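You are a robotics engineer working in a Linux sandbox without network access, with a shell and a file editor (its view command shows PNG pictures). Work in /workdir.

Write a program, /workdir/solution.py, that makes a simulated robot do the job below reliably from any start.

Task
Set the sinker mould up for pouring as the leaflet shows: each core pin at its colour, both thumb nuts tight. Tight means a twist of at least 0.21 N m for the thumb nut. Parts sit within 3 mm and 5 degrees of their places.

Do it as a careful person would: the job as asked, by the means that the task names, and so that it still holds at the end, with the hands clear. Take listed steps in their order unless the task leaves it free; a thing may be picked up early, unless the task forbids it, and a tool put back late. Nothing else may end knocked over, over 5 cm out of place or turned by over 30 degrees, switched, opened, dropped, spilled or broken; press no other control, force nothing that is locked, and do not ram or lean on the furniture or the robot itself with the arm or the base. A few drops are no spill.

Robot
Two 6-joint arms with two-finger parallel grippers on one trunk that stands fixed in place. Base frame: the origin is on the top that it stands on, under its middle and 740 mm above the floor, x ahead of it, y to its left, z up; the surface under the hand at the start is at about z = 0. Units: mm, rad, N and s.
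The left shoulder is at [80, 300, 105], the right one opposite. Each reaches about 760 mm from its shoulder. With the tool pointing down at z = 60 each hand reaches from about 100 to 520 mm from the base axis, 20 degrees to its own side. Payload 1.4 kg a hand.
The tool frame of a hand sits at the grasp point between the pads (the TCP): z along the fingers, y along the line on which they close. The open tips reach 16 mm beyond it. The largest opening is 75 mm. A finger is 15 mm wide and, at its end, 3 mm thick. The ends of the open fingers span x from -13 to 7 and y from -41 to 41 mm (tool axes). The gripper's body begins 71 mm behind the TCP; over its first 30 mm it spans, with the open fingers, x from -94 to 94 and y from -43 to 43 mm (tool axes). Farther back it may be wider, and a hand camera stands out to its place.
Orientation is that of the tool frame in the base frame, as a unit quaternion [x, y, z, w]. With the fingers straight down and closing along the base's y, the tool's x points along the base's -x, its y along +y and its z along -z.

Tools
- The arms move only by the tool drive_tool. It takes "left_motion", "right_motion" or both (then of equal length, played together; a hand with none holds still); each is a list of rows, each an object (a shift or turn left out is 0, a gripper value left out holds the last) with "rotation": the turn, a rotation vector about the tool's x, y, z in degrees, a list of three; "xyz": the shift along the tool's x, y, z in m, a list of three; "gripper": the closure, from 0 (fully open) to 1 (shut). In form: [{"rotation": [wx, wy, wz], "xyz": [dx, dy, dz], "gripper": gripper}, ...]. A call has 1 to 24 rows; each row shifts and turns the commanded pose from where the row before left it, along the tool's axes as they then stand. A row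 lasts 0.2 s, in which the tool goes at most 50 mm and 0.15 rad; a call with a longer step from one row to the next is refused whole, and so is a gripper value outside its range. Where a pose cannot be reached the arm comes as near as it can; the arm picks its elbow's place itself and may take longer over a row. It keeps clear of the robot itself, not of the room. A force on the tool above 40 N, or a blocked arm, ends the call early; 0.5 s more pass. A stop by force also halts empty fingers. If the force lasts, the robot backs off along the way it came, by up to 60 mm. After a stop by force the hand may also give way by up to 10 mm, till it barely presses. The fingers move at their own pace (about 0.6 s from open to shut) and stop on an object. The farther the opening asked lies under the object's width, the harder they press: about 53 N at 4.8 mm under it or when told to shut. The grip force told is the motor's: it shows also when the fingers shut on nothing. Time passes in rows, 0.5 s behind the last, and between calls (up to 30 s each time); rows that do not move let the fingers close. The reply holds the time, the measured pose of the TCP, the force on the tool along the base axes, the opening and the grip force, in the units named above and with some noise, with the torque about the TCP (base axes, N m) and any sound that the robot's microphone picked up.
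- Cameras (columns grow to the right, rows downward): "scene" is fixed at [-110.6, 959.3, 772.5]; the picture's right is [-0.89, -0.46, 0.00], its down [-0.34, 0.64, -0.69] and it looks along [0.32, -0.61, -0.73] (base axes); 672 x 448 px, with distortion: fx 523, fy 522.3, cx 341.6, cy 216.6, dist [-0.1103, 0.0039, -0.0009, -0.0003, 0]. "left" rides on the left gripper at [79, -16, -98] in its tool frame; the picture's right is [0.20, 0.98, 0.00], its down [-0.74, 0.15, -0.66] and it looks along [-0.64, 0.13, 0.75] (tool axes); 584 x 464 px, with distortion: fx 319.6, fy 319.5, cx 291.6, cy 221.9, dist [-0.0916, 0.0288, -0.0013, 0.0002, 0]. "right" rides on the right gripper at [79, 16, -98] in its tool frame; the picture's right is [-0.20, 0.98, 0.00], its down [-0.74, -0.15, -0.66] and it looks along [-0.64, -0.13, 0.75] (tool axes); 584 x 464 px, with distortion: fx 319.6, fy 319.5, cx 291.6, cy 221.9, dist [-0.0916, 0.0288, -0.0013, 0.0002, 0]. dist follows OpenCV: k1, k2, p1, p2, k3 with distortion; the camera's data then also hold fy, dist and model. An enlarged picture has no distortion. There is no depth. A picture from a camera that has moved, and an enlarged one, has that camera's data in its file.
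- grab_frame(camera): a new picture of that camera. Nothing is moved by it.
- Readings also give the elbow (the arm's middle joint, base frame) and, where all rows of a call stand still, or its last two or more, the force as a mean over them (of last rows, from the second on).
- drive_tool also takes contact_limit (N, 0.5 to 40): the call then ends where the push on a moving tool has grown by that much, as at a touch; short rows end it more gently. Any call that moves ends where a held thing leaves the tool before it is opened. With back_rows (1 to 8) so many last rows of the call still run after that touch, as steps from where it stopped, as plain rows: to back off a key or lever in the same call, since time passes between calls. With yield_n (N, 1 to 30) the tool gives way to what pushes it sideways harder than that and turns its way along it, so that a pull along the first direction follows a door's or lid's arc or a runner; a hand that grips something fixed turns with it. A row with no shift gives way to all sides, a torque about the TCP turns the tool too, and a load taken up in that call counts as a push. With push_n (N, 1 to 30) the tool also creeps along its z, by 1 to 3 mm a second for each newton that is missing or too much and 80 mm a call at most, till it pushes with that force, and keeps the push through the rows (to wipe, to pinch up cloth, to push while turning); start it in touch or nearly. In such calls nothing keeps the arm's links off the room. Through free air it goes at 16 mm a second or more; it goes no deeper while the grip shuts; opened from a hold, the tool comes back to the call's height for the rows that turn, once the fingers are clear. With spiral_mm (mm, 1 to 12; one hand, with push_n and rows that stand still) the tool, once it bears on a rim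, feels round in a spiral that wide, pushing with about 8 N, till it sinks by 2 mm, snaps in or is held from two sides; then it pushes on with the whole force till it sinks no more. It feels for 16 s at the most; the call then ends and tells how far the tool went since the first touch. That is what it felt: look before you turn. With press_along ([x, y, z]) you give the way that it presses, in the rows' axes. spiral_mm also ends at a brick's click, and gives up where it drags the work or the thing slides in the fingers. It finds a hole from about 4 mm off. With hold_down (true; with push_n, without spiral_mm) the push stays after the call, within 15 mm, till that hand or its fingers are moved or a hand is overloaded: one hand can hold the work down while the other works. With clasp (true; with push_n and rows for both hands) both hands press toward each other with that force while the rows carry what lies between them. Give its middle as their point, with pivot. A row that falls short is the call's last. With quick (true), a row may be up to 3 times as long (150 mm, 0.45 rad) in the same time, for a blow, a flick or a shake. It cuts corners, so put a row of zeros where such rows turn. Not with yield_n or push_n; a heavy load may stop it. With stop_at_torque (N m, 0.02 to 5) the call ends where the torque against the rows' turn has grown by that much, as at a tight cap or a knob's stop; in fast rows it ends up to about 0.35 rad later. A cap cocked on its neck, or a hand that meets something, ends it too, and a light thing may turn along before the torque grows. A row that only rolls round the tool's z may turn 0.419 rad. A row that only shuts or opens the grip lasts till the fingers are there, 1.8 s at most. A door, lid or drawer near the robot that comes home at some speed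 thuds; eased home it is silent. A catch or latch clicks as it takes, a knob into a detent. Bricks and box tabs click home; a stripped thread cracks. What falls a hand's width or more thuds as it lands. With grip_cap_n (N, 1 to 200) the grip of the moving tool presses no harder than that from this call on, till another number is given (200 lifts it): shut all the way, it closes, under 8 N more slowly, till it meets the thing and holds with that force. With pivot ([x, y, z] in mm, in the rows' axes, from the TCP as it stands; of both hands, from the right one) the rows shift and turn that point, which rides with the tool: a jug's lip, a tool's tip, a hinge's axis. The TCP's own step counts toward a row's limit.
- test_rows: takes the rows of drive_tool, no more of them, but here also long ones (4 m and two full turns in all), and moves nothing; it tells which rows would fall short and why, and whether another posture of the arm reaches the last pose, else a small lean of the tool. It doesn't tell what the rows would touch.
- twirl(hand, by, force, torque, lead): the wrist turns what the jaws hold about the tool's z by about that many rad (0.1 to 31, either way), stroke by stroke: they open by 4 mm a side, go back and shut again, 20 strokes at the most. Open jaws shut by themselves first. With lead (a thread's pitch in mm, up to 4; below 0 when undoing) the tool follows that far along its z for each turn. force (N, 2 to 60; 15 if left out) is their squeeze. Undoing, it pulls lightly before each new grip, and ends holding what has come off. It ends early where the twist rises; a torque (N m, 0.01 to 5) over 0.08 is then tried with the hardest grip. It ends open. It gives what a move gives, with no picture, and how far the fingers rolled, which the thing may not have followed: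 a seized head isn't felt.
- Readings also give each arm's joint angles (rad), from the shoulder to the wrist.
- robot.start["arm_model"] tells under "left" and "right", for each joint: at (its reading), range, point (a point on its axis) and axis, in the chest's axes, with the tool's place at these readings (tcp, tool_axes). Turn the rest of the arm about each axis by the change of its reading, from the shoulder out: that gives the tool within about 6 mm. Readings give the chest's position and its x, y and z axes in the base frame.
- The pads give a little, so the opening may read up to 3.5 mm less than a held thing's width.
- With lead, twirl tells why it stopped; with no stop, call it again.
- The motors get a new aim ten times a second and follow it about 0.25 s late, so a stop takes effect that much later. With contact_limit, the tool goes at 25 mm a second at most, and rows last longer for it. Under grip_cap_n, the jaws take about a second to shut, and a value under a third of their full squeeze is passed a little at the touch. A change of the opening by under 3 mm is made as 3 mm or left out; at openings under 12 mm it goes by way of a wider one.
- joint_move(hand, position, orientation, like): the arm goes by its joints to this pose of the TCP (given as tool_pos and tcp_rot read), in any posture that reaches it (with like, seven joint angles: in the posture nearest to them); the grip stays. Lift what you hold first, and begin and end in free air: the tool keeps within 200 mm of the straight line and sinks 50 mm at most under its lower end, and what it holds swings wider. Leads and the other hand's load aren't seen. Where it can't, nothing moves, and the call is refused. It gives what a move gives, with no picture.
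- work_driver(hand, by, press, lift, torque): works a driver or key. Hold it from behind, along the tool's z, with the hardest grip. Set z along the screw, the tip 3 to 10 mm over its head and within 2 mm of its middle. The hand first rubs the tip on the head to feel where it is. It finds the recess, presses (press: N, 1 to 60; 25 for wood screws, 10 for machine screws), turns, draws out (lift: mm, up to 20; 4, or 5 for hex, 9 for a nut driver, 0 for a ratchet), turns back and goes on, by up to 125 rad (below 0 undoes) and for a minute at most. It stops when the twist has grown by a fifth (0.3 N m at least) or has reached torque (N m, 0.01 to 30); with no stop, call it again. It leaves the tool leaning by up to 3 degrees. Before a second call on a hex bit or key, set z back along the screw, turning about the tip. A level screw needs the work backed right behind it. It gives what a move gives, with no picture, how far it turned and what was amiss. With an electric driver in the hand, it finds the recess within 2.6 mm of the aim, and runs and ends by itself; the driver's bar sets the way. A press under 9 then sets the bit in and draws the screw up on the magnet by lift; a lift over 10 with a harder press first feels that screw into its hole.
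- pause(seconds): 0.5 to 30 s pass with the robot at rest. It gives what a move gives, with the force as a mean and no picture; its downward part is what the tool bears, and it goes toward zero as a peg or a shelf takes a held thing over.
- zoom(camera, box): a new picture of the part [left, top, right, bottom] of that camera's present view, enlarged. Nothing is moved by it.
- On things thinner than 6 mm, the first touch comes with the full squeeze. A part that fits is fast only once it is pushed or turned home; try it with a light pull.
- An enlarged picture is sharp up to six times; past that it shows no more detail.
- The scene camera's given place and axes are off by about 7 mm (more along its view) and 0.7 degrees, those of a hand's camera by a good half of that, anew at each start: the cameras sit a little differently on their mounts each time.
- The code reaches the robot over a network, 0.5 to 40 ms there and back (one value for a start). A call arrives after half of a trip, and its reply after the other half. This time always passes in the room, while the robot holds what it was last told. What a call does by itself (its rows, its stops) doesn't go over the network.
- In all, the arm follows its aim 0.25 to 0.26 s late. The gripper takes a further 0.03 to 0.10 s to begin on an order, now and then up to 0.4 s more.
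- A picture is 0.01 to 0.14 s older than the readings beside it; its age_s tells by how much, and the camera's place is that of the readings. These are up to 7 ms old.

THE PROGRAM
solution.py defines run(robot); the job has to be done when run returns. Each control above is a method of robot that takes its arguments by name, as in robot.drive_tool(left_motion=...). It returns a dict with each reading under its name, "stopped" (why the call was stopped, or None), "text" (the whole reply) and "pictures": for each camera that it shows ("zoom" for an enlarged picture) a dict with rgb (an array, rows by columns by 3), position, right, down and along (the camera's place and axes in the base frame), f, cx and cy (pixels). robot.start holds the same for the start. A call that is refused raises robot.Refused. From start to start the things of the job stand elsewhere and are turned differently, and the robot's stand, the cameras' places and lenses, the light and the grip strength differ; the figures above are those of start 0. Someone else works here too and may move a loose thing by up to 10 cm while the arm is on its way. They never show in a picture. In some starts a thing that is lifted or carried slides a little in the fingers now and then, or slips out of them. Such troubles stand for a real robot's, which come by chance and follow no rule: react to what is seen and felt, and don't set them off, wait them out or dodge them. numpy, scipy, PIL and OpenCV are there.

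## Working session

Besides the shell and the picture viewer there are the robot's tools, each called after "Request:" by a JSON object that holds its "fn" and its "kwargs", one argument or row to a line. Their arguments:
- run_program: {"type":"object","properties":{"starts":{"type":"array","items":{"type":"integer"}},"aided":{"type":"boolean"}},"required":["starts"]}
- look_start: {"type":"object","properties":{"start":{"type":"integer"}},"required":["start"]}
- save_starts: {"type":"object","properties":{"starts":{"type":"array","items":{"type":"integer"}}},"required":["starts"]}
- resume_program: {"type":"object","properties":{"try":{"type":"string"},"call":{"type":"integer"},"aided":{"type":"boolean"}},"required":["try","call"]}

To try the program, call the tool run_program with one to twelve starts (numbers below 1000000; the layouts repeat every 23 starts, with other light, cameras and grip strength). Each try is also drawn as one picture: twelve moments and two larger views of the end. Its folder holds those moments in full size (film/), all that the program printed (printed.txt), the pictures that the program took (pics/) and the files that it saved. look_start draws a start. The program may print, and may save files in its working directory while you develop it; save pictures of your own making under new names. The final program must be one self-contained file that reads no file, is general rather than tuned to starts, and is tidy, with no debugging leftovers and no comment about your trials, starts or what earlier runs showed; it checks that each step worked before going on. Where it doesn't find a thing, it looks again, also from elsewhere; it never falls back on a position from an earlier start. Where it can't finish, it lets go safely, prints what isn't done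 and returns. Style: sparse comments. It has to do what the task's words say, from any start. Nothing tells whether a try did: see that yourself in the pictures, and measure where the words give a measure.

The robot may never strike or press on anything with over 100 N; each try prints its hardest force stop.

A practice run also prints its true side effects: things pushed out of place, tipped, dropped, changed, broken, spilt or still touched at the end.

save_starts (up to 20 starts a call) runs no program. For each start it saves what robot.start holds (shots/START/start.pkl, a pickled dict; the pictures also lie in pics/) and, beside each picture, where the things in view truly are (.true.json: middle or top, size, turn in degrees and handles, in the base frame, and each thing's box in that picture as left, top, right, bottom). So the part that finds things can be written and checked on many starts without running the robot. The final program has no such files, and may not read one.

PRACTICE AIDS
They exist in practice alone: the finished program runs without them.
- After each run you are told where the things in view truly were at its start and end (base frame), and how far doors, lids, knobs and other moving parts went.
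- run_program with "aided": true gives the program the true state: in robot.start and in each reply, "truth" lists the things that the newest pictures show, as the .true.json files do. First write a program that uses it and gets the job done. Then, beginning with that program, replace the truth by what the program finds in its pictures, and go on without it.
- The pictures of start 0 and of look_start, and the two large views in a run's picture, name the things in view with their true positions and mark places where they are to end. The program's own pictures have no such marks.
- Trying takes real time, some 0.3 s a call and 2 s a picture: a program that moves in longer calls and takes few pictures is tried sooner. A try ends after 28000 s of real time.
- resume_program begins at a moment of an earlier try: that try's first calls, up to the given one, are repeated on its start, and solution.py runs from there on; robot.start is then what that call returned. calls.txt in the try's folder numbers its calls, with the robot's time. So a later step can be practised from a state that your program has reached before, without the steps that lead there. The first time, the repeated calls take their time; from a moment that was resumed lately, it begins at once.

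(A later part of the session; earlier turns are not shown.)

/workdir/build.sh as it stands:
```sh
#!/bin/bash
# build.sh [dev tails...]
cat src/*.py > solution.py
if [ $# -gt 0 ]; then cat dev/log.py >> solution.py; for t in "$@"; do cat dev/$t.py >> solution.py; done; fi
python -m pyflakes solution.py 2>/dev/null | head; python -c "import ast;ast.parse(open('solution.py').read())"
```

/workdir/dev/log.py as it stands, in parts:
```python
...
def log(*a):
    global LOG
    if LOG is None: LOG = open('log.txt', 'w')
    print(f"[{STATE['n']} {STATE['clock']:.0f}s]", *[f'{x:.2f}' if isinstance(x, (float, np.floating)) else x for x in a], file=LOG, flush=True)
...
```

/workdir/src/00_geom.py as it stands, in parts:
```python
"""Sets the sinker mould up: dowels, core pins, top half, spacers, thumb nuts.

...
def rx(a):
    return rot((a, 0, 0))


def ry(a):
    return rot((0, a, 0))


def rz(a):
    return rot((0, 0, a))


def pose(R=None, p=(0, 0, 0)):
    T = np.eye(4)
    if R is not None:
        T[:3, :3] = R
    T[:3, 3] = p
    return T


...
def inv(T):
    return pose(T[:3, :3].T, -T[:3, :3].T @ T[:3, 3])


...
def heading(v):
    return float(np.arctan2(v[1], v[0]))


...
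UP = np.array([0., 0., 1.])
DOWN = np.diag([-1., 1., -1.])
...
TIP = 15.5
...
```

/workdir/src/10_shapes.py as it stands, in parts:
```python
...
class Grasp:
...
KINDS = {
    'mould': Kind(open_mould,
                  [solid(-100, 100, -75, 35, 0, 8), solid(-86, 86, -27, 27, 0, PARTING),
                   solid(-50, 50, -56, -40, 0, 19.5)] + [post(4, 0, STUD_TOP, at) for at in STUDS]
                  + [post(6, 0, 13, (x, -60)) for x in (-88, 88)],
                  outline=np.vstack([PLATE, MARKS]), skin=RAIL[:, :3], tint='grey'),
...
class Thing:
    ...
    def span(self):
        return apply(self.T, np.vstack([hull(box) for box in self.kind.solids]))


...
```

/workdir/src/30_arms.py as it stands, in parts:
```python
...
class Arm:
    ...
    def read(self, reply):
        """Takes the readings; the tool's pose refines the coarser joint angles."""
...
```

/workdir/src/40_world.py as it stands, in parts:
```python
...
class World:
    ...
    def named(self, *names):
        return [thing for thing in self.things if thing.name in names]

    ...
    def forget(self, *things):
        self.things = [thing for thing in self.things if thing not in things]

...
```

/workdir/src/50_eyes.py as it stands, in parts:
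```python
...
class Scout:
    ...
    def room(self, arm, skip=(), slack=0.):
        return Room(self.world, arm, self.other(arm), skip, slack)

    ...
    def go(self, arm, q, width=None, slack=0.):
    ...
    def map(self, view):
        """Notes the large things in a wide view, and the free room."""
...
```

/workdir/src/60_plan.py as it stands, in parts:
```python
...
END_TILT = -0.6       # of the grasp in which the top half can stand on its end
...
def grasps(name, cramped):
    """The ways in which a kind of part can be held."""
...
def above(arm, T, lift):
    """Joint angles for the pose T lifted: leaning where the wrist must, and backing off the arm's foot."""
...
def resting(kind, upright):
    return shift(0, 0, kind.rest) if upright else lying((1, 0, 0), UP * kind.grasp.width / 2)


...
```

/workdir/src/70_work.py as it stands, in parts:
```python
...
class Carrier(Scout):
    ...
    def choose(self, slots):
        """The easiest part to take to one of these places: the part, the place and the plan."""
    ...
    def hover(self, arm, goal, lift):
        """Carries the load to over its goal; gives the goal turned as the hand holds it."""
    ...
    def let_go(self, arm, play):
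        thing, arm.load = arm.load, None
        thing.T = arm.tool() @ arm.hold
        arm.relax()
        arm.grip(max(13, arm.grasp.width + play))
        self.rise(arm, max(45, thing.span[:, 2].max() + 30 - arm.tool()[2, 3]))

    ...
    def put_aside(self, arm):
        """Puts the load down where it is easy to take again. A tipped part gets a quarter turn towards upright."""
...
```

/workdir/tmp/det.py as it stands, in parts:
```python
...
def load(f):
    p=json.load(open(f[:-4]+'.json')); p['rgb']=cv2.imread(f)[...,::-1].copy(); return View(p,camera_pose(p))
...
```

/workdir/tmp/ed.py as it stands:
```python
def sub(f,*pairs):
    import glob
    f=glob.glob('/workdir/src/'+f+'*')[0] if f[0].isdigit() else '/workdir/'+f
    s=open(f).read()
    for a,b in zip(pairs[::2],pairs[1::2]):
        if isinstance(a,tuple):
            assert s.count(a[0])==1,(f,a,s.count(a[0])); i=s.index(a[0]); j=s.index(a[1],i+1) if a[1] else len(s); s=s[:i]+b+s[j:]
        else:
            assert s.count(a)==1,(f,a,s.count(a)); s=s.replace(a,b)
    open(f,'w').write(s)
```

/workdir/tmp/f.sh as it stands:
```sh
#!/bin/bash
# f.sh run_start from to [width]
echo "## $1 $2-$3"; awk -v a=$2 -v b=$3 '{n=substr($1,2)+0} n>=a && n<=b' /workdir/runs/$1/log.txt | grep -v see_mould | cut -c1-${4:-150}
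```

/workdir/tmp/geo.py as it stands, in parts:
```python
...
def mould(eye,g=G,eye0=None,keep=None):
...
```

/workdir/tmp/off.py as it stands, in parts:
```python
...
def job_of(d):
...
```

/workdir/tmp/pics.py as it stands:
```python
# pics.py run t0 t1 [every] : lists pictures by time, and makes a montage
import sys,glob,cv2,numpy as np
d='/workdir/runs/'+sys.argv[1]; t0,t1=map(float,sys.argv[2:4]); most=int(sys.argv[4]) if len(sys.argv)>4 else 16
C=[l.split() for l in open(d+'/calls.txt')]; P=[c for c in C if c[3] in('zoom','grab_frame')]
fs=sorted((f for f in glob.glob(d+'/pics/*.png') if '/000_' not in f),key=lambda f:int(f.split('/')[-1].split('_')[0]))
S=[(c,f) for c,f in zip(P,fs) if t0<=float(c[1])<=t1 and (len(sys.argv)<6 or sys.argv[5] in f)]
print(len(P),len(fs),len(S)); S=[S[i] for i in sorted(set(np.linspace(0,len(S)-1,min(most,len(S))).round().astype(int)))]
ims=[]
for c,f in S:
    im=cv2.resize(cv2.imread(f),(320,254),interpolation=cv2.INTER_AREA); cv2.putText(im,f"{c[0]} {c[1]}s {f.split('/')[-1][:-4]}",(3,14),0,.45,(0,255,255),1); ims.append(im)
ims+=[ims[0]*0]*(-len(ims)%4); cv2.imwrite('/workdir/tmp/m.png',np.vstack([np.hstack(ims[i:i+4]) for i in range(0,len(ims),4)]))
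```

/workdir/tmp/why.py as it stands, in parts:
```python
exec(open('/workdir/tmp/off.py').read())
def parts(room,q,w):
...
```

```bash
cd /workdir && cat > tmp/e.py <<'E'
from ed import sub
sub('60',
("def rescue_grasps", "def grasps(name"),
'''def side_grasp(quarters, tilt=0.):
    """A grasp on the top half from the side that lies so many quarter turns from its face."""
    width, beyond, play = (16, 17, 26) if quarters % 2 else (54, 1, 18)
    return Grasp(width, (0, 0, TIP + beyond), tilt=tilt, roll=quarters * np.pi / 2, play=play,
                 toll=3 * abs(quarters) + 9 * (not tilt), aside=True)


def rescue_grasps(cramped):
    """Grasps on a top half that has fallen; where it is cramped, also off its middle and askew."""
    ways = [side_grasp(quarters, tilt) for quarters in (0, 1, -1, 2) for tilt in (0, END_TILT)]
    return ways + [replace(way, pinch=(x, 0, TIP), roll=way.roll + roll) for way in map(side_grasp, (0, 2))
                   for x in (-21, -10, 0, 10, 21) for roll in (-0.12, 0, 0.12) if cramped]


''',
("def righting", "def free_places"),
'''def righting(grasp):
    """How a top half in that grasp is put down on its way to lying face up, and the next grasp."""
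    top, quarters = KINDS['top'], round(grasp.roll / (np.pi / 2))
    if not quarters:
        return resting(top, True), top.grasp
    if grasp.tilt:
        return (pose(ry(-np.pi / 2) @ rz(grasp.turn), 86 * UP),
                replace(side_grasp(abs(quarters) - 1, END_TILT), turn=grasp.turn))
    return pose(rx(quarters * np.pi / 2), UP * (27 if quarters % 2 else 8)), side_grasp(quarters, END_TILT)


''')
sub('70', "        self.let_go(arm, 15)\n        thing.T = place\n", "        self.let_go(arm, max(15, arm.grasp.play - 3))\n        thing.T = place\n",
"        for _ in range(6):\n            thing, slot, plan = self.approach", "        for _ in range(8):\n            thing, slot, plan = self.approach")
E
cd tmp && python e.py && cd .. && cat > tmp/t.py <<'E'
exec(open('/workdir/tmp/off.py').read())
for s in (116,122,146,150,148,114):
    j=job_of(f'/workdir/runs/035_start{s}'); j.world.forget(*j.world.named('top')); j.world.shunned=[]
    T=np.array(re.findall(r'plan top\[(.*?)\]',open(f'/workdir/runs/035_start{s}/log.txt').read())[0].split(),float)
    t=Thing('top',pose(rz(heading(j.mould.T[:,0]))@DOWN,T),.85); j.world.things.append(t); j.lose=lambda t:None; j.rise=lambda *a:None
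    print(s,j.mould.at)
    def lay(arm,P):
        try: j.hover(arm,P,15)
        except Trouble as e: print('   hover',e)
        arm.load.T=P; arm.load=None; arm.q=above(arm,P@inv(arm.hold),max(45,t.span[:,2].max()+30-P[2,3]))
    def follow(arm): 
        def f(path,*a,**k): arm.q=arm.aim=path[-1]
        return f
    for a in j.arms: a.follow=follow(a); a.drift=0; a.aim=a.q
    j.lay_down=lay
    for k in range(6):
        t0=time.time()
        try: _,_,p=j.choose(j.steps['top half'])
        except Trouble as e: print('  ',e); break
        arm=p.room.arm; g=p.grasp
        try: j.go(arm,above(arm,p.pick,45),g.opening,p.room.slack)
        except Trouble as e: print('   go',e); arm.q=above(arm,p.pick,45)
        if not g.aside: print('   normal',p.cost); break
        arm.load,arm.grasp,arm.hold,arm.origin,arm.width=t,g,g.hold,t.T,g.width; j.put_aside(arm); arm.width=g.opening
        print('  ',arm.name,round(p.cost,1),p.room.slack,'tilt',g.tilt,'roll',round(g.roll,1),'->',t.at,t.T[:3,2],round(time.time()-t0,1),flush=True)
E
timeout 570 python tmp/t.py
```

```text
116 [280.42 260.52   0.  ]
   left 21.3 0 tilt -0.6 roll 3.1 -> [380. 130.  86.] [ 0.5  -0.87  0.  ] 3.7
   left 21.9 0 tilt -0.6 roll 1.6 -> [350. 130.  86.] [-0.87 -0.5   0.  ] 4.3
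   left 19.0 0 tilt -0.6 roll 0.0 -> [380. 130.   8.] [0. 0. 1.] 3.0
   normal 0.38742354304834775
122 [280.68 360.83   0.  ]
   left 21.7 0 tilt -0.6 roll 3.1 -> [380. 370.  86.] [ 0.87 -0.5   0.  ] 3.2
   left 22.0 0 tilt -0.6 roll 1.6 -> [380. 340.  86.] [-0.5  -0.87  0.  ] 3.7
   left 19.0 0 tilt -0.6 roll 0.0 -> [380. 370.   8.] [0. 0. 1.] 2.6
   normal 0.6217725099172261
146 [330.46   8.08   0.  ]
   left 29.7 0 tilt 0 roll 3.1 -> [110. 100.   8.] [ 0. -0. -1.] 1.6
   left 21.3 0 tilt -0.6 roll 3.1 -> [110.  70.  86.] [-0.5  -0.87  0.  ] 3.7
   left 24.8 0 tilt -0.6 roll 3.1 -> [110.  70.  86.] [-0.5  -0.87  0.  ] 3.8
   left 24.8 0 tilt -0.6 roll 3.1 -> [110.  70.  86.] [-0.5  -0.87  0.  ] 4.2
   left 24.8 0 tilt -0.6 roll 3.1 -> [110.  70.  86.] [-0.5  -0.87  0.  ] 4.4
   left 24.8 0 tilt -0.6 roll 3.1 -> [110.  70.  86.] [-0.5  -0.87  0.  ] 4.7
150 [230.7  409.11   0.  ]
   left 21.2 0 tilt -0.6 roll 3.1 -> [290. 430.  86.] [ 1. -0.  0.] 4.1
   left 22.0 0 tilt -0.6 roll 1.6 -> [320. 280.  86.] [-0.5  -0.87  0.  ] 4.5
   left 19.0 0 tilt -0.6 roll 0.0 -> [ 50. 490.   8.] [0. 0. 1.] 4.0
   normal 1.5491113977215671
148 [329.31  11.07   0.  ]
   right 28.0 0 tilt 0 roll 3.1 -> [ 200. -140.    8.] [ 0.  0. -1.] 2.4
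   right 21.1 0 tilt -0.6 roll 3.1 -> [ 200. -110.   86.] [ 1. -0.  0.] 4.3
   right 22.0 0 tilt -0.6 roll 1.6 -> [ 200. -110.   86.] [-0. -1.  0.] 4.9
   right 19.0 0 tilt -0.6 roll 0.0 -> [ 200. -140.    8.] [0. 0. 1.] 3.6
   normal 1.0571747963347584
114 [229.32 110.13   0.  ]
   left 21.5 0 tilt -0.6 roll 3.1 -> [350. 130.  86.] [ 1. -0.  0.] 4.5
   left 22.0 0 tilt -0.6 roll 1.6 -> [350. 160.  86.] [0. 1. 0.] 4.8
   left 19.0 0 tilt -0.6 roll 0.0 -> [350. 100.   8.] [0. 0. 1.] 2.6
   normal 0.8211814006309986
```

```bash
cd /workdir && sed -i 's/toll=3 \* abs(quarters)/toll=6 * abs(quarters)/' src/60_plan.py && ./build.sh droptop && python -c "import ast;ast.parse(open('solution.py').read())"
```

```text
(no output)
```

Request:
{"fn": "run_program", "kwargs": {
  "starts": [116,122,146,148,150,131]
}}

```text
start 116: the program ran to its end; ended at 1367 s after 1408 calls; force stops 0; side effects: pike antenna tipped; pike antenna was pushed out of place; picture: runs/036_start116/film.png
truly, at the start (base frame, mm): steel dowel middle [117.0, 480.0, 14.0], turned -62.0 degrees; steel dowel middle [173.0, 259.0, 14.0], turned -174.0 degrees; red core pin middle [274.0, 405.0, 14.0], turned -92.0 degrees; yellow core pin middle [225.0, 563.0, 6.0], turned 135.0 degrees; blue core pin middle [276.0, 449.0, 15.0], turned -92.0 degrees; mould top middle [391.0, 138.0, 8.0], turned -108.0 degrees; steel spacer middle [384.0, 307.0, 5.0], turned -158.0 degrees; thumb nut middle [280.0, 106.0, 8.0], turned -93.0 degrees; thumb nut middle [184.0, 38.0, 8.0], turned -66.0 degrees; red sight bead middle [417.0, -280.0, 10.0], turned -90.0 degrees; large brass ring middle [352.0, -275.0, 5.0], turned -90.0 degrees; orange crown middle [377.0, -195.0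, 15.0], turned -90.0 degrees; sinker mould leaflet middle [566.0, 265.0, 133.0], turned -90.0 degrees; black band middle [277.0, -285.0, 5.0], turned -90.0 degrees; pin board middle [323.0, 447.0, 10.0], turned -92.0 degrees; white collar middle [367.0, -125.0, 5.0], turned -90.0 degrees
truly, at the end (base frame, mm): steel dowel middle [295.0, 314.0, 27.0], turned 164.0 degrees; steel dowel middle [295.0, 206.0, 27.0], turned -159.0 degrees; red core pin middle [267.0, 293.0, 26.0], turned -90.0 degrees; yellow core pin middle [266.0, 260.0, 26.0], turned -90.0 degrees; blue core pin middle [267.0, 227.0, 26.0], turned -90.0 degrees; mould top middle [281.0, 260.0, 34.0], turned -90.0 degrees; steel spacer middle [459.0, 328.0, 5.0], turned -87.0 degrees; steel spacer middle [156.0, 218.0, 5.0], turned 37.0 degrees; thumb nut middle [280.0, 106.0, 8.0], turned -93.0 degrees; black band middle [277.0, -285.0, 5.0], turned -90.0 degrees; large brass ring middle [352.0, -275.0, 5.0], turned -90.0 degrees; pin board middle [323.0, 447.0, 10.0], turned -92.0 degrees; red sight bead middle [417.0, -280.0, 10.0], turned -90.0 degrees; orange crown middle [377.0, -195.0, 15.0], turned -90.0 degrees; lime antenna middle [328.0, -135.0, 6.0], turned -28.0 degrees; float stem middle [222.0, -40.0, 86.0], turned -90.0 degrees
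The mould is set up.

start 122: the program ran to its end; ended at 1113 s after 997 calls; force stops 0; side effects: none; picture: runs/036_start122/film.png
truly, at the start (base frame, mm): steel dowel middle [234.0, 538.0, 22.0], turned -68.0 degrees; red core pin middle [206.0, 387.0, 15.0], turned 172.0 degrees; yellow core pin middle [107.0, 643.0, 6.0], turned -12.0 degrees; blue core pin middle [167.0, 578.0, 15.0], turned -103.0 degrees; mould top middle [399.0, 358.0, 8.0], turned -92.0 degrees; steel spacer middle [288.0, 187.0, 5.0], turned -169.0 degrees; steel spacer middle [411.0, 209.0, 5.0], turned 175.0 degrees; thumb nut middle [358.0, 211.0, 8.0], turned -81.0 degrees; thumb nut middle [130.0, 209.0, 8.0], turned -5.0 degrees; red sight bead middle [417.0, -180.0, 10.0], turned -90.0 degrees; large brass ring middle [352.0, -175.0, 5.0], turned -90.0 degrees; sinker mould leaflet middle [561.0, 385.0, 133.0], turned -93.0 degrees; black band middle [277.0, -185.0, 5.0], turned -90.0 degrees; orange crown middle [377.0, -95.0, 15.0], turned -90.0 degrees; lime antenna middle [382.0, 60.0, 38.0], turned -90.0 degrees; small steel ring middle [207.0, -170.0, 5.0], turned -90.0 degrees
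truly, at the end (base frame, mm): steel dowel middle [295.0, 414.0, 27.0], turned -115.0 degrees; steel dowel middle [295.0, 306.0, 27.0], turned -98.0 degrees; red core pin middle [266.0, 393.0, 26.0], turned 90.0 degrees; yellow core pin middle [266.0, 360.0, 26.0], turned -90.0 degrees; blue core pin middle [267.0, 327.0, 26.0], turned -90.0 degrees; mould top middle [282.0, 360.0, 34.0], turned -90.0 degrees; steel spacer middle [288.0, 187.0, 5.0], turned -169.0 degrees; steel spacer middle [411.0, 209.0, 5.0], turned 175.0 degrees; thumb nut middle [358.0, 211.0, 8.0], turned -81.0 degrees; pin board middle [212.0, 568.0, 10.0], turned -103.0 degrees; black band middle [277.0, -185.0, 5.0], turned -90.0 degrees; small steel ring middle [207.0, -170.0, 5.0], turned -90.0 degrees; large brass ring middle [352.0, -175.0, 5.0], turned -90.0 degrees; red sight bead middle [417.0, -180.0, 10.0], turned -90.0 degrees; orange crown middle [377.0, -95.0, 15.0], turned -90.0 degrees; white collar middle [367.0, -25.0, 5.0], turned -90.0 degrees
The mould is set up.

start 146: the program ran to its end; ended at 1261 s after 1170 calls; force stops 0; side effects: none; picture: runs/036_start146/film.png
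truly, at the start (base frame, mm): steel dowel middle [222.0, 0.0, 14.0], turned -125.0 degrees; steel dowel middle [352.0, -87.0, 22.0], turned -115.0 degrees; red core pin middle [222.0, 76.0, 9.0], turned 87.0 degrees; blue core pin middle [56.0, 105.0, 6.0], turned 84.0 degrees; mould top middle [426.0, -1.0, 8.0], turned -98.0 degrees; steel spacer middle [494.0, -124.0, 5.0], turned 115.0 degrees; steel spacer middle [132.0, -46.0, 5.0], turned 42.0 degrees; thumb nut middle [424.0, -137.0, 8.0], turned -104.0 degrees; thumb nut middle [196.0, -184.0, 8.0], turned 104.0 degrees; lime antenna middle [432.0, -290.0, 38.0], turned -90.0 degrees; balsa belly middle [352.0, -290.0, 34.0], turned -90.0 degrees; peg board middle [354.0, -290.0, 17.0], turned -90.0 degrees; float stem middle [272.0, -290.0, 86.0], turned -90.0 degrees; white collar middle [417.0, -375.0, 5.0], turned -90.0 degrees; pin board middle [357.0, 197.0, 10.0], turned -90.0 degrees; orange crown middle [427.0, -445.0, 15.0], turned -90.0 degrees
truly, at the end (base frame, mm): steel dowel middle [345.0, 64.0, 27.0], turned -169.0 degrees; steel dowel middle [345.0, -44.0, 27.0], turned 6.0 degrees; red core pin middle [317.0, 43.0, 26.0], turned -90.0 degrees; yellow core pin middle [316.0, 10.0, 26.0], turned -90.0 degrees; blue core pin middle [316.0, -23.0, 26.0], turned 90.0 degrees; mould top middle [332.0, 10.0, 34.0], turned -90.0 degrees; steel spacer middle [494.0, -124.0, 5.0], turned 115.0 degrees; steel spacer middle [132.0, -46.0, 5.0], turned 42.0 degrees; thumb nut middle [424.0, -137.0, 8.0], turned -104.0 degrees; thumb nut middle [196.0, -184.0, 8.0], turned 104.0 degrees; small steel ring middle [257.0, -520.0, 5.0], turned -90.0 degrees; float stem middle [272.0, -290.0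, 86.0], turned -90.0 degrees; pin board middle [357.0, 197.0, 10.0], turned -90.0 degrees; black band middle [327.0, -535.0, 5.0], turned -90.0 degrees; balsa belly middle [352.0, -290.0, 34.0], turned -90.0 degrees; large brass ring middle [402.0, -525.0, 5.0], turned -90.0 degrees
The mould is set up.

start 148: the program ran to its end; ended at 1106 s after 1132 calls; force stops 0; side effects: none; picture: runs/036_start148/film.png
truly, at the start (base frame, mm): steel dowel middle [487.0, 189.0, 14.0], turned -22.0 degrees; steel dowel middle [225.0, 296.0, 14.0], turned 11.0 degrees; red core pin middle [179.0, 135.0, 8.0], turned -22.0 degrees; yellow core pin middle [336.0, 321.0, 6.0], turned 0.0 degrees; blue core pin middle [210.0, 241.0, 14.0], turned 107.0 degrees; mould top middle [436.0, -42.0, 8.0], turned -77.0 degrees; steel spacer middle [240.0, 61.0, 5.0], turned -144.0 degrees; steel spacer middle [330.0, -125.0, 5.0], turned -82.0 degrees; thumb nut middle [270.0, -139.0, 8.0], turned 100.0 degrees; thumb nut middle [419.0, -172.0, 8.0], turned 18.0 degrees; lime antenna middle [432.0, -290.0, 38.0], turned -90.0 degrees; balsa belly middle [352.0, -290.0, 34.0], turned -90.0 degrees; peg board middle [354.0, -290.0, 17.0], turned -90.0 degrees; float stem middle [272.0, -290.0, 86.0], turned -90.0 degrees; white collar middle [417.0, -375.0, 5.0], turned -90.0 degrees; pin board middle [307.0, 190.0, 10.0], turned -96.0 degrees
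truly, at the end (base frame, mm): steel dowel middle [345.0, -44.0, 27.0], turned 143.0 degrees; steel dowel middle [345.0, 64.0, 27.0], turned -50.0 degrees; red core pin middle [316.0, 43.0, 26.0], turned -89.0 degrees; yellow core pin middle [317.0, 10.0, 26.0], turned -90.0 degrees; blue core pin middle [317.0, -23.0, 26.0], turned -90.0 degrees; mould top middle [332.0, 10.0, 34.0], turned -90.0 degrees; steel spacer middle [240.0, 61.0, 5.0], turned -144.0 degrees; steel spacer middle [330.0, -125.0, 5.0], turned -82.0 degrees; thumb nut middle [270.0, -139.0, 8.0], turned 100.0 degrees; thumb nut middle [419.0, -172.0, 8.0], turned 18.0 degrees; float stem middle [272.0, -290.0, 86.0], turned -90.0 degrees; balsa belly middle [352.0, -290.0, 34.0], turned -90.0 degrees; peg board middle [354.0, -290.0, 17.0], turned -90.0 degrees; pin board middle [307.0, 190.0, 10.0], turned -96.0 degrees; lime antenna middle [432.0, -290.0, 38.0], turned -90.0 degrees; white collar middle [417.0, -375.0, 5.0], turned -90.0 degrees
The mould is set up.

start 150: the program ran to its end; ended at 1617 s after 1521 calls; force stops 0; side effects: none; picture: runs/036_start150/film.png
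truly, at the start (base frame, mm): steel dowel middle [395.0, 472.0, 14.0], turned 171.0 degrees; steel dowel middle [211.0, 319.0, 22.0], turned -65.0 degrees; red core pin middle [160.0, 503.0, 10.0], turned -41.0 degrees; yellow core pin middle [140.0, 712.0, 6.0], turned 35.0 degrees; blue core pin middle [1.0, 520.0, 6.0], turned 11.0 degrees; mould top middle [331.0, 404.0, 8.0], turned -93.0 degrees; steel spacer middle [403.0, 541.0, 5.0], turned -83.0 degrees; steel spacer middle [246.0, 216.0, 5.0], turned 46.0 degrees; thumb nut middle [254.0, 283.0, 8.0], turned -22.0 degrees; thumb nut middle [343.0, 212.0, 8.0], turned -48.0 degrees; sinker mould leaflet middle [530.0, 426.0, 133.0], turned -91.0 degrees; red sight bead middle [367.0, -130.0, 10.0], turned -90.0 degrees; lime antenna middle [332.0, 110.0, 38.0], turned -90.0 degrees; large brass ring middle [302.0, -125.0, 5.0], turned -90.0 degrees; balsa belly middle [252.0, 110.0, 34.0], turned -90.0 degrees; peg board middle [254.0, 110.0, 17.0], turned -90.0 degrees
truly, at the end (base frame, mm): steel dowel middle [245.0, 356.0, 27.0], turned 142.0 degrees; red core pin middle [216.0, 443.0, 26.0], turned -89.0 degrees; yellow core pin middle [216.0, 410.0, 26.0], turned -90.0 degrees; blue core pin middle [170.0, 379.0, 19.0], turned -66.0 degrees; mould top middle [347.0, 413.0, 8.0], turned -70.0 degrees; steel spacer middle [403.0, 541.0, 5.0], turned -83.0 degrees; steel spacer middle [246.0, 216.0, 5.0], turned 46.0 degrees; thumb nut middle [254.0, 283.0, 8.0], turned -22.0 degrees; thumb nut middle [343.0, 212.0, 8.0], turned -48.0 degrees; black band middle [227.0, -135.0, 5.0], turned -90.0 degrees; pin board middle [257.0, 597.0, 10.0], turned -90.0 degrees; large brass ring middle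 [302.0, -125.0, 5.0], turned -90.0 degrees; red sight bead middle [367.0, -130.0, 10.0], turned -90.0 degrees; orange crown middle [327.0, -45.0, 15.0], turned -90.0 degrees; sinker mould leaflet middle [530.0, 426.0, 133.0], turned -91.0 degrees; float stem middle [172.0, 110.0, 86.0], turned -90.0 degrees
Not done: core pins, top half (there is no way to take the blue).

start 131: the program ran to its end; ended at 4139 s after 4320 calls; force stops 0; side effects: none; picture: runs/036_start131/film.png
truly, at the start (base frame, mm): steel dowel middle [347.0, 475.0, 22.0], turned 168.0 degrees; steel dowel middle [124.0, 255.0, 14.0], turned 147.0 degrees; red core pin middle [260.0, 435.0, 14.0], turned -91.0 degrees; yellow core pin middle [245.0, 568.0, 7.0], turned 63.0 degrees; blue core pin middle [161.0, 438.0, 6.0], turned 156.0 degrees; mould top middle [406.0, 233.0, 8.0], turned -94.0 degrees; steel spacer middle [328.0, 326.0, 5.0], turned -138.0 degrees; steel spacer middle [176.0, 185.0, 5.0], turned -94.0 degrees; thumb nut middle [261.0, 91.0, 8.0], turned -156.0 degrees; thumb nut middle [426.0, 58.0, 8.0], turned -11.0 degrees; red sight bead middle [417.0, -280.0, 10.0], turned -90.0 degrees; large brass ring middle [352.0, -275.0, 5.0], turned -90.0 degrees; orange crown middle [377.0, -195.0, 15.0], turned -90.0 degrees; black band middle [277.0, -285.0, 5.0], turned -90.0 degrees; white collar middle [367.0, -125.0, 5.0], turned -90.0 degrees; pin board middle [308.0, 479.0, 10.0], turned -91.0 degrees
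truly, at the end (base frame, mm): steel dowel middle [295.0, 206.0, 27.0], turned 94.0 degrees; steel dowel middle [295.0, 314.0, 27.0], turned 102.0 degrees; red core pin middle [267.0, 276.0, 28.0], turned 91.0 degrees; yellow core pin middle [266.0, 260.0, 26.0], turned -88.0 degrees; blue core pin middle [266.0, 227.0, 26.0], turned -180.0 degrees; mould top middle [345.0, 110.0, 8.0], turned 60.0 degrees; steel spacer middle [328.0, 326.0, 5.0], turned -138.0 degrees; steel spacer middle [176.0, 185.0, 5.0], turned -94.0 degrees; thumb nut middle [261.0, 91.0, 8.0], turned -156.0 degrees; thumb nut middle [426.0, 58.0, 8.0], turned -11.0 degrees; black band middle [277.0, -285.0, 5.0], turned -90.0 degrees; small steel ring middle [207.0, -270.0, 5.0], turned -90.0 degrees; pin board middle [308.0, 479.0, 10.0], turned -91.0 degrees; large brass ring middle [352.0, -275.0, 5.0], turned -90.0 degrees; red sight bead middle [417.0, -280.0, 10.0], turned -90.0 degrees; orange crown middle [377.0, -195.0, 15.0], turned -90.0 degrees
Not done: core pins, top half (no red is to be seen).
```

```bash
cd /workdir; for s in 116 146 148 122; do echo == $s; n=$(grep -n DROP runs/036_start$s/log.txt | cut -d: -f1); tail -n +$n runs/036_start$s/log.txt | grep -E "DROP|TROUBLE|LOSE top|plan top|STOPPED|SOUND|LAY top" | sed -E 's/ z \[[^]]*\] q .*//; s/ \[ 0\.  0\. (89|34)\.\]//' | cut -c1-150 | head -26; done
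```

```text
== 116
[590 726s] DROP 18.94 [ 10.    14.74 108.75]
[592 729s] TROUBLE in install dropped
[595 731s] LOSE top[298.1 248.  123.8] z[-0.04  0.02  1.  ] s0.80
[607 769s] plan top[390.9 263.7   8. ] z[0. 0. 1.] s0.76 left 0.63 slack 0 grasp [ 0.  0. 18.  0.  0.  0.]
[612 778s] plan top[392.3 266.6   8.6] z[ 0.  0. -1.] s0.79 left 33.13 slack 0 grasp [  0.   0.  18.   1. 180.   0.]
[732 799s] LAY top [380. 130.   8.] [-0.  0. -1.]
[745 822s] plan top[380. 130.   8.] z[-0.  0. -1.] s0.79 left 27.22 slack 0 grasp [  0.   -34.38  18.     1.   180.     0.  ]
[807 842s] LAY top [380. 130.  86.] [-0. -1.  0.]
[817 862s] TROUBLE in put_aside something holds the hand up
[817 862s] TROUBLE in install something holds the hand up
[863 864s] LAY top [350. 100.  86.] [-0. -1.  0.]
[870 877s] TROUBLE in put_aside something holds the hand up
[922 879s] LAY top [380.  70.  86.] [-0. -1.  0.]
[929 893s] TROUBLE in put_aside something holds the hand up
[982 894s] LAY top [410.  40.  86.] [-0. -1.  0.]
[989 908s] TROUBLE in put_aside something holds the hand up
[1005 924s] plan top[407.7  20.4 110.9] z[-0.04 -0.99  0.13] s0.80 right 19.34 slack 0 grasp [  0.   -34.38  18.     1.     0.     0.  ]
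[1036 969s] TROUBLE in go the arm would meet the robot
[1047 982s] plan top[407.7  20.4 110.9] z[-0.04 -0.99  0.13] s0.80 right 17.32 slack 0 grasp [  0.   -34.38  18.     1.     0.     0.  ]
[1054 994s] LOSE top[407.7  20.4 110.9] z[-0.04 -0.99  0.13] s0.80
[1085 1057s] plan top[413.7  20.9   8. ] z[0. 0. 1.] s0.66 left 3.37 slack 0 grasp [  0. -10.  18.   0.   0.   0.]
[1090 1095s] LOSE top[413.7  20.9   8. ] z[0. 0. 1.] s0.66
[1095 1099s] plan top[410.4  21.1   8. ] z[0. 0. 1.] s0.75 left 3.98 slack 0 grasp [ 0. 10. 18.  0.  0.  0.]
[1102 1125s] LOSE top[410.4  21.1   8. ] z[0. 0. 1.] s0.75
[1107 1128s] plan top[405.1  26.6  20.9] z[0.17 0.06 0.98] s0.86 left 4.32 slack 0 grasp [ 0.  0. 18.  0.  0.  0.]
[1113 1152s] plan top[403.7  23.3  20.8] z[-0.17 -0.07 -0.98] s0.86 left 29.20 slack 1 grasp [  0.   -34.38  18.     1.   180.     0.  ]
== 146
[442 591s] DROP 5.42 [  4.3    6.11 113.58]
[444 593s] TROUBLE in install dropped
[447 596s] LOSE top[338.8   2.9 132.6] z[-0.04  0.04  1.  ] s0.79
[470 640s] TROUBLE in install a core pin has left its groove
[757 974s] plan top[412.9  -2.3   8. ] z[0. 0. 1.] s0.82 left 10.42 slack 0 grasp [ 0. 10. 18.  0.  0.  0.]
[772 1005s] LAY top [140.  70.   8.] [0. 0. 1.]
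[786 1025s] plan top[140.  70.   8.] z[-0.  0.  1.] s0.82 left 0.87 slack 0 grasp [ 0.  0. 18.  0.  0.  0.]
[791 1033s] plan top[139.3  72.1   8.3] z[-0.01 -0.   -1.  ] s0.82 left 29.40 slack 0 grasp [  0.   -34.38  18.     1.   180.     0.  ]
[892 1054s] LAY top [140.  70.  86.] [ 0.87 -0.5   0.  ]
[907 1085s] plan top[140.  70.  86.] z[ 0.87 -0.5   0.  ] s0.82 left 25.04 slack 0 grasp [  0.   -34.38  26.     1.    90.     0.  ]
[1022 1109s] LAY top [170.  70.  86.] [0.5  0.87 0.  ]
[1037 1142s] plan top[170.  70.  86.] z[0.5  0.87 0.  ] s0.83 left 19.03 slack 0 grasp [  0.   -34.38  18.     1.     0.     0.  ]
[1108 1165s] LAY top [110. 100.   8.] [0. 0. 1.]
[1125 1193s] plan top[110. 100.   8.] z[0. 0. 1.] s0.83 left 0.91 slack 0 grasp [ 0.  0. 18.  0.  0.  0.]
== 148
[424 547s] DROP 42.64 [16.42 36.97 97.69]
[426 549s] TROUBLE in install dropped
[429 552s] LOSE top[370.6  -6.2 112.6] z[-0.06 -0.05  1.  ] s0.86
[436 560s] plan top[389.1  -1.4  24.7] z[1.   0.04 0.01] s0.73 right 22.71 slack 0 grasp [  0.   -34.38  26.     1.   -90.     0.  ]
[446 597s] LOSE top[389.6   2.4  28.3] z[1.   0.05 0.  ] s0.95
[454 605s] plan top[387.7   0.1  26.9] z[1.   0.05 0.01] s0.74 right 26.31 slack 0 grasp [  0.   -34.38  26.     1.   -90.     0.  ]
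[554 655s] LAY top [410. -80.  86.] [-0.87  0.5   0.  ]
[571 686s] plan top[410. -80.  86.] z[-0.87  0.5   0.  ] s0.94 right 18.95 slack 0 grasp [  0.   -34.38  18.     1.     0.     0.  ]
[705 708s] LAY top [ 200. -140.    8.] [0. 0. 1.]
[720 737s] plan top[ 200. -140.    8.] z[0. 0. 1.] s0.94 right 5.06 slack 0 grasp [ 0. 20. 18.  0.  0.  0.]
[863 762s] LAY top [ 170. -140.    8.] [0. 0. 1.]
[903 816s] TROUBLE in install a core pin has left its groove
[1088 1042s] plan top[ 170. -140.    8.] z[0. 0. 1.] s0.94 left 1.59 slack 0 grasp [ 0. 10. 18.  0.  0.  0.]
== 122
[557 625s] DROP 27.87 [  0.13  25.74 102.41]
[559 627s] TROUBLE in install dropped
[562 630s] LOSE top[307.9 358.9 115.4] z[-0.02  0.01  1.  ] s0.88
[592 671s] TROUBLE in install a core pin has left its groove
[958 1060s] plan top[358.8 357.1   8. ] z[0. 0. 1.] s0.83 left 2.55 slack 0 grasp [ 0.  0. 18.  0.  0.  0.]
```

```bash
cd /workdir && tmp/f.sh 036_start116 745 870 170 | grep -v barred; echo; tmp/f.sh 036_start146 791 1040 170 | grep -E "load|glide|LAY|examine"; python tmp/pics.py 036_start116 822 912 6; ls runs/036_start116/pics | wc -l
```

```text
## 036_start116 745-870
[745 822s] plan top[380. 130.   8.] z[-0.  0. -1.] s0.79 [ 0.  0. 34.] left 27.22 slack 0 grasp [  0.   -34.38  18.     1.   180.     0.  ] z [ 0.28  0.49 -0.83] q [ 0.84
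[747 825s] go left [376. 121.  66.] [ 0.84  0.6   1.51  1.29  2.11 -1.28] err [ 0.5 -0.5 -0.7]
[748 825s] examine left top[380. 130.   8.] z[-0.  0. -1.] s0.79 -> top[378.4 128.5   9.9] z[ 0.01  0.   -1.  ] s0.80
[750 830s]   glide z 40.52 miss [-0.15 -0.06 -0.81] ()  F [0.2, 0.5, -0.4]
[751 830s] examine left top[378.4 128.5   9.9] z[ 0.01  0.   -1.  ] s0.80 -> top[379.  129.2   9.9] z[ 0. -0. -1.] s0.80
[753 834s]   glide z 23.52 miss [-0.16  0.06 -0.23] (0.1,)  F [-1.0, 0.6, -0.1]
[756 838s] load 0.74 w 53.90 [ 0.12  0.09 17.14] [-0.575, 0.008, 0.818]
[807 842s] LAY top [380. 130.  86.] [-0. -1.  0.]
[812 856s] go left [383. 139. 142.] [ 0.14  0.18  1.73  1.03  0.57 -1.41] err [ 2.8 -5.2 13.9]
[815 858s] load 0.23 w 53.90 [ 0.12  0.09 17.14] [-0.575, 0.008, 0.818]
[817 862s]   glide z 100.94 miss [  1.82 -13.13  41.28] ()  F [-1.2, 2.1, 8.9]
[817 862s] TROUBLE in put_aside something holds the hand up
[817 862s] TROUBLE in install something holds the hand up
[817 862s] MISHAP free_hands
[863 864s] LAY top [350. 100.  86.] [-0. -1.  0.]
[865 871s] go left [358. 113. 143.] [ 0.24  0.04  1.89  0.84  0.62 -1.25] err [ 8.3 -0.9 14.9]
[868 872s] load 0.24 w 53.90 [ 0.12  0.09 17.14] [-0.575, 0.008, 0.818]
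[870 877s]   glide z 100.94 miss [  7.38 -16.39  40.11] ()  F [1.0, 1.0, 7.2]
[870 877s] TROUBLE in put_aside something holds the hand up

[791 1033s] examine left top[140.  70.   8.] z[-0.  0.  1.] s0.82 -> top[139.3  72.1   8.3] z[-0.01 -0.   -1.  ] s0.72
[794 1037s] examine left top[139.3  72.1   8.3] z[-0.01 -0.   -1.  ] s0.82 -> top[139.1  73.2   8.6] z[-0.01  0.01 -1.  ] s0.74
[796 1041s]   glide z 39.16 miss [ 0.2   0.3  -0.47] ()  F [0.4, -0.2, -0.4]
[797 1041s] examine left top[139.1  73.2   8.6] z[-0.01  0.01 -1.  ] s0.82 -> top[139.3  72.8   8.5] z[-0.01  0.   -1.  ] s0.74
[799 1046s]   glide z 22.06 miss [ 0.38  0.39 -0.4 ] (0.1,)  F [0.4, -0.9, 0.1]
[802 1049s] load 0.67 w 54.00 [ 0.62  0.59 16.48] [-0.569, 0.003, 0.822]
[892 1054s] LAY top [140.  70.  86.] [ 0.87 -0.5   0.  ]
[899 1071s] load 0.72 w 54.00 [ 0.53  0.58 16.62] [-0.568, 0.002, 0.823]
[901 1075s]   glide z 100.87 miss [-0.64 -0.64 -0.07] ()  F [-1.4, 0.0, -4.1]
[903 1079s]   glide z 95.87 miss [-0.6  -0.84  0.49] (0.05, 0.015, 1.5)  F [0.7, -0.3, -3.1]
[913 1093s] examine left top[140.  70.  86.] z[ 0.87 -0.5   0.  ] s0.82 -> top[140.3  69.7  86. ] z[ 0.86 -0.5  -0.  ] s0.83
[915 1097s]   glide z 121.12 miss [-0.45 -0.06  0.05] ()  F [0.5, 0.5, -0.9]
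[917 1102s]   glide z 104.12 miss [-0.44  0.02 -0.05] (0.1,)  F [-0.3, -0.4, -0.6]
[920 1105s] load 0.72 w 16.00 [ 0.29  0.57 32.09] [-0.007, 1.0, -0.001]
[1022 1109s] LAY top [170.  70.  86.] [0.5  0.87 0.  ]
[1029 1129s] load 0.76 w 16.00 [ 0.92  0.67 33.62] [-0.004, 1.0, 0.002]
[1031 1132s]   glide z 109.57 miss [ 0.71 -1.02  0.88] ()  F [-0.2, 0.0, -4.8]
[1033 1137s]   glide z 104.57 miss [-0.88 -0.41 -0.02] (0.05, 0.015, 1.5)  F [0.2, 0.0, -2.3]
[1040 1149s] examine left top[170.  70.  86.] z[0.5  0.87 0.  ] s0.83 -> top[172.9  70.3  85.7] z[0.51 0.86 0.  ] s0.76
364 364 7
734
```

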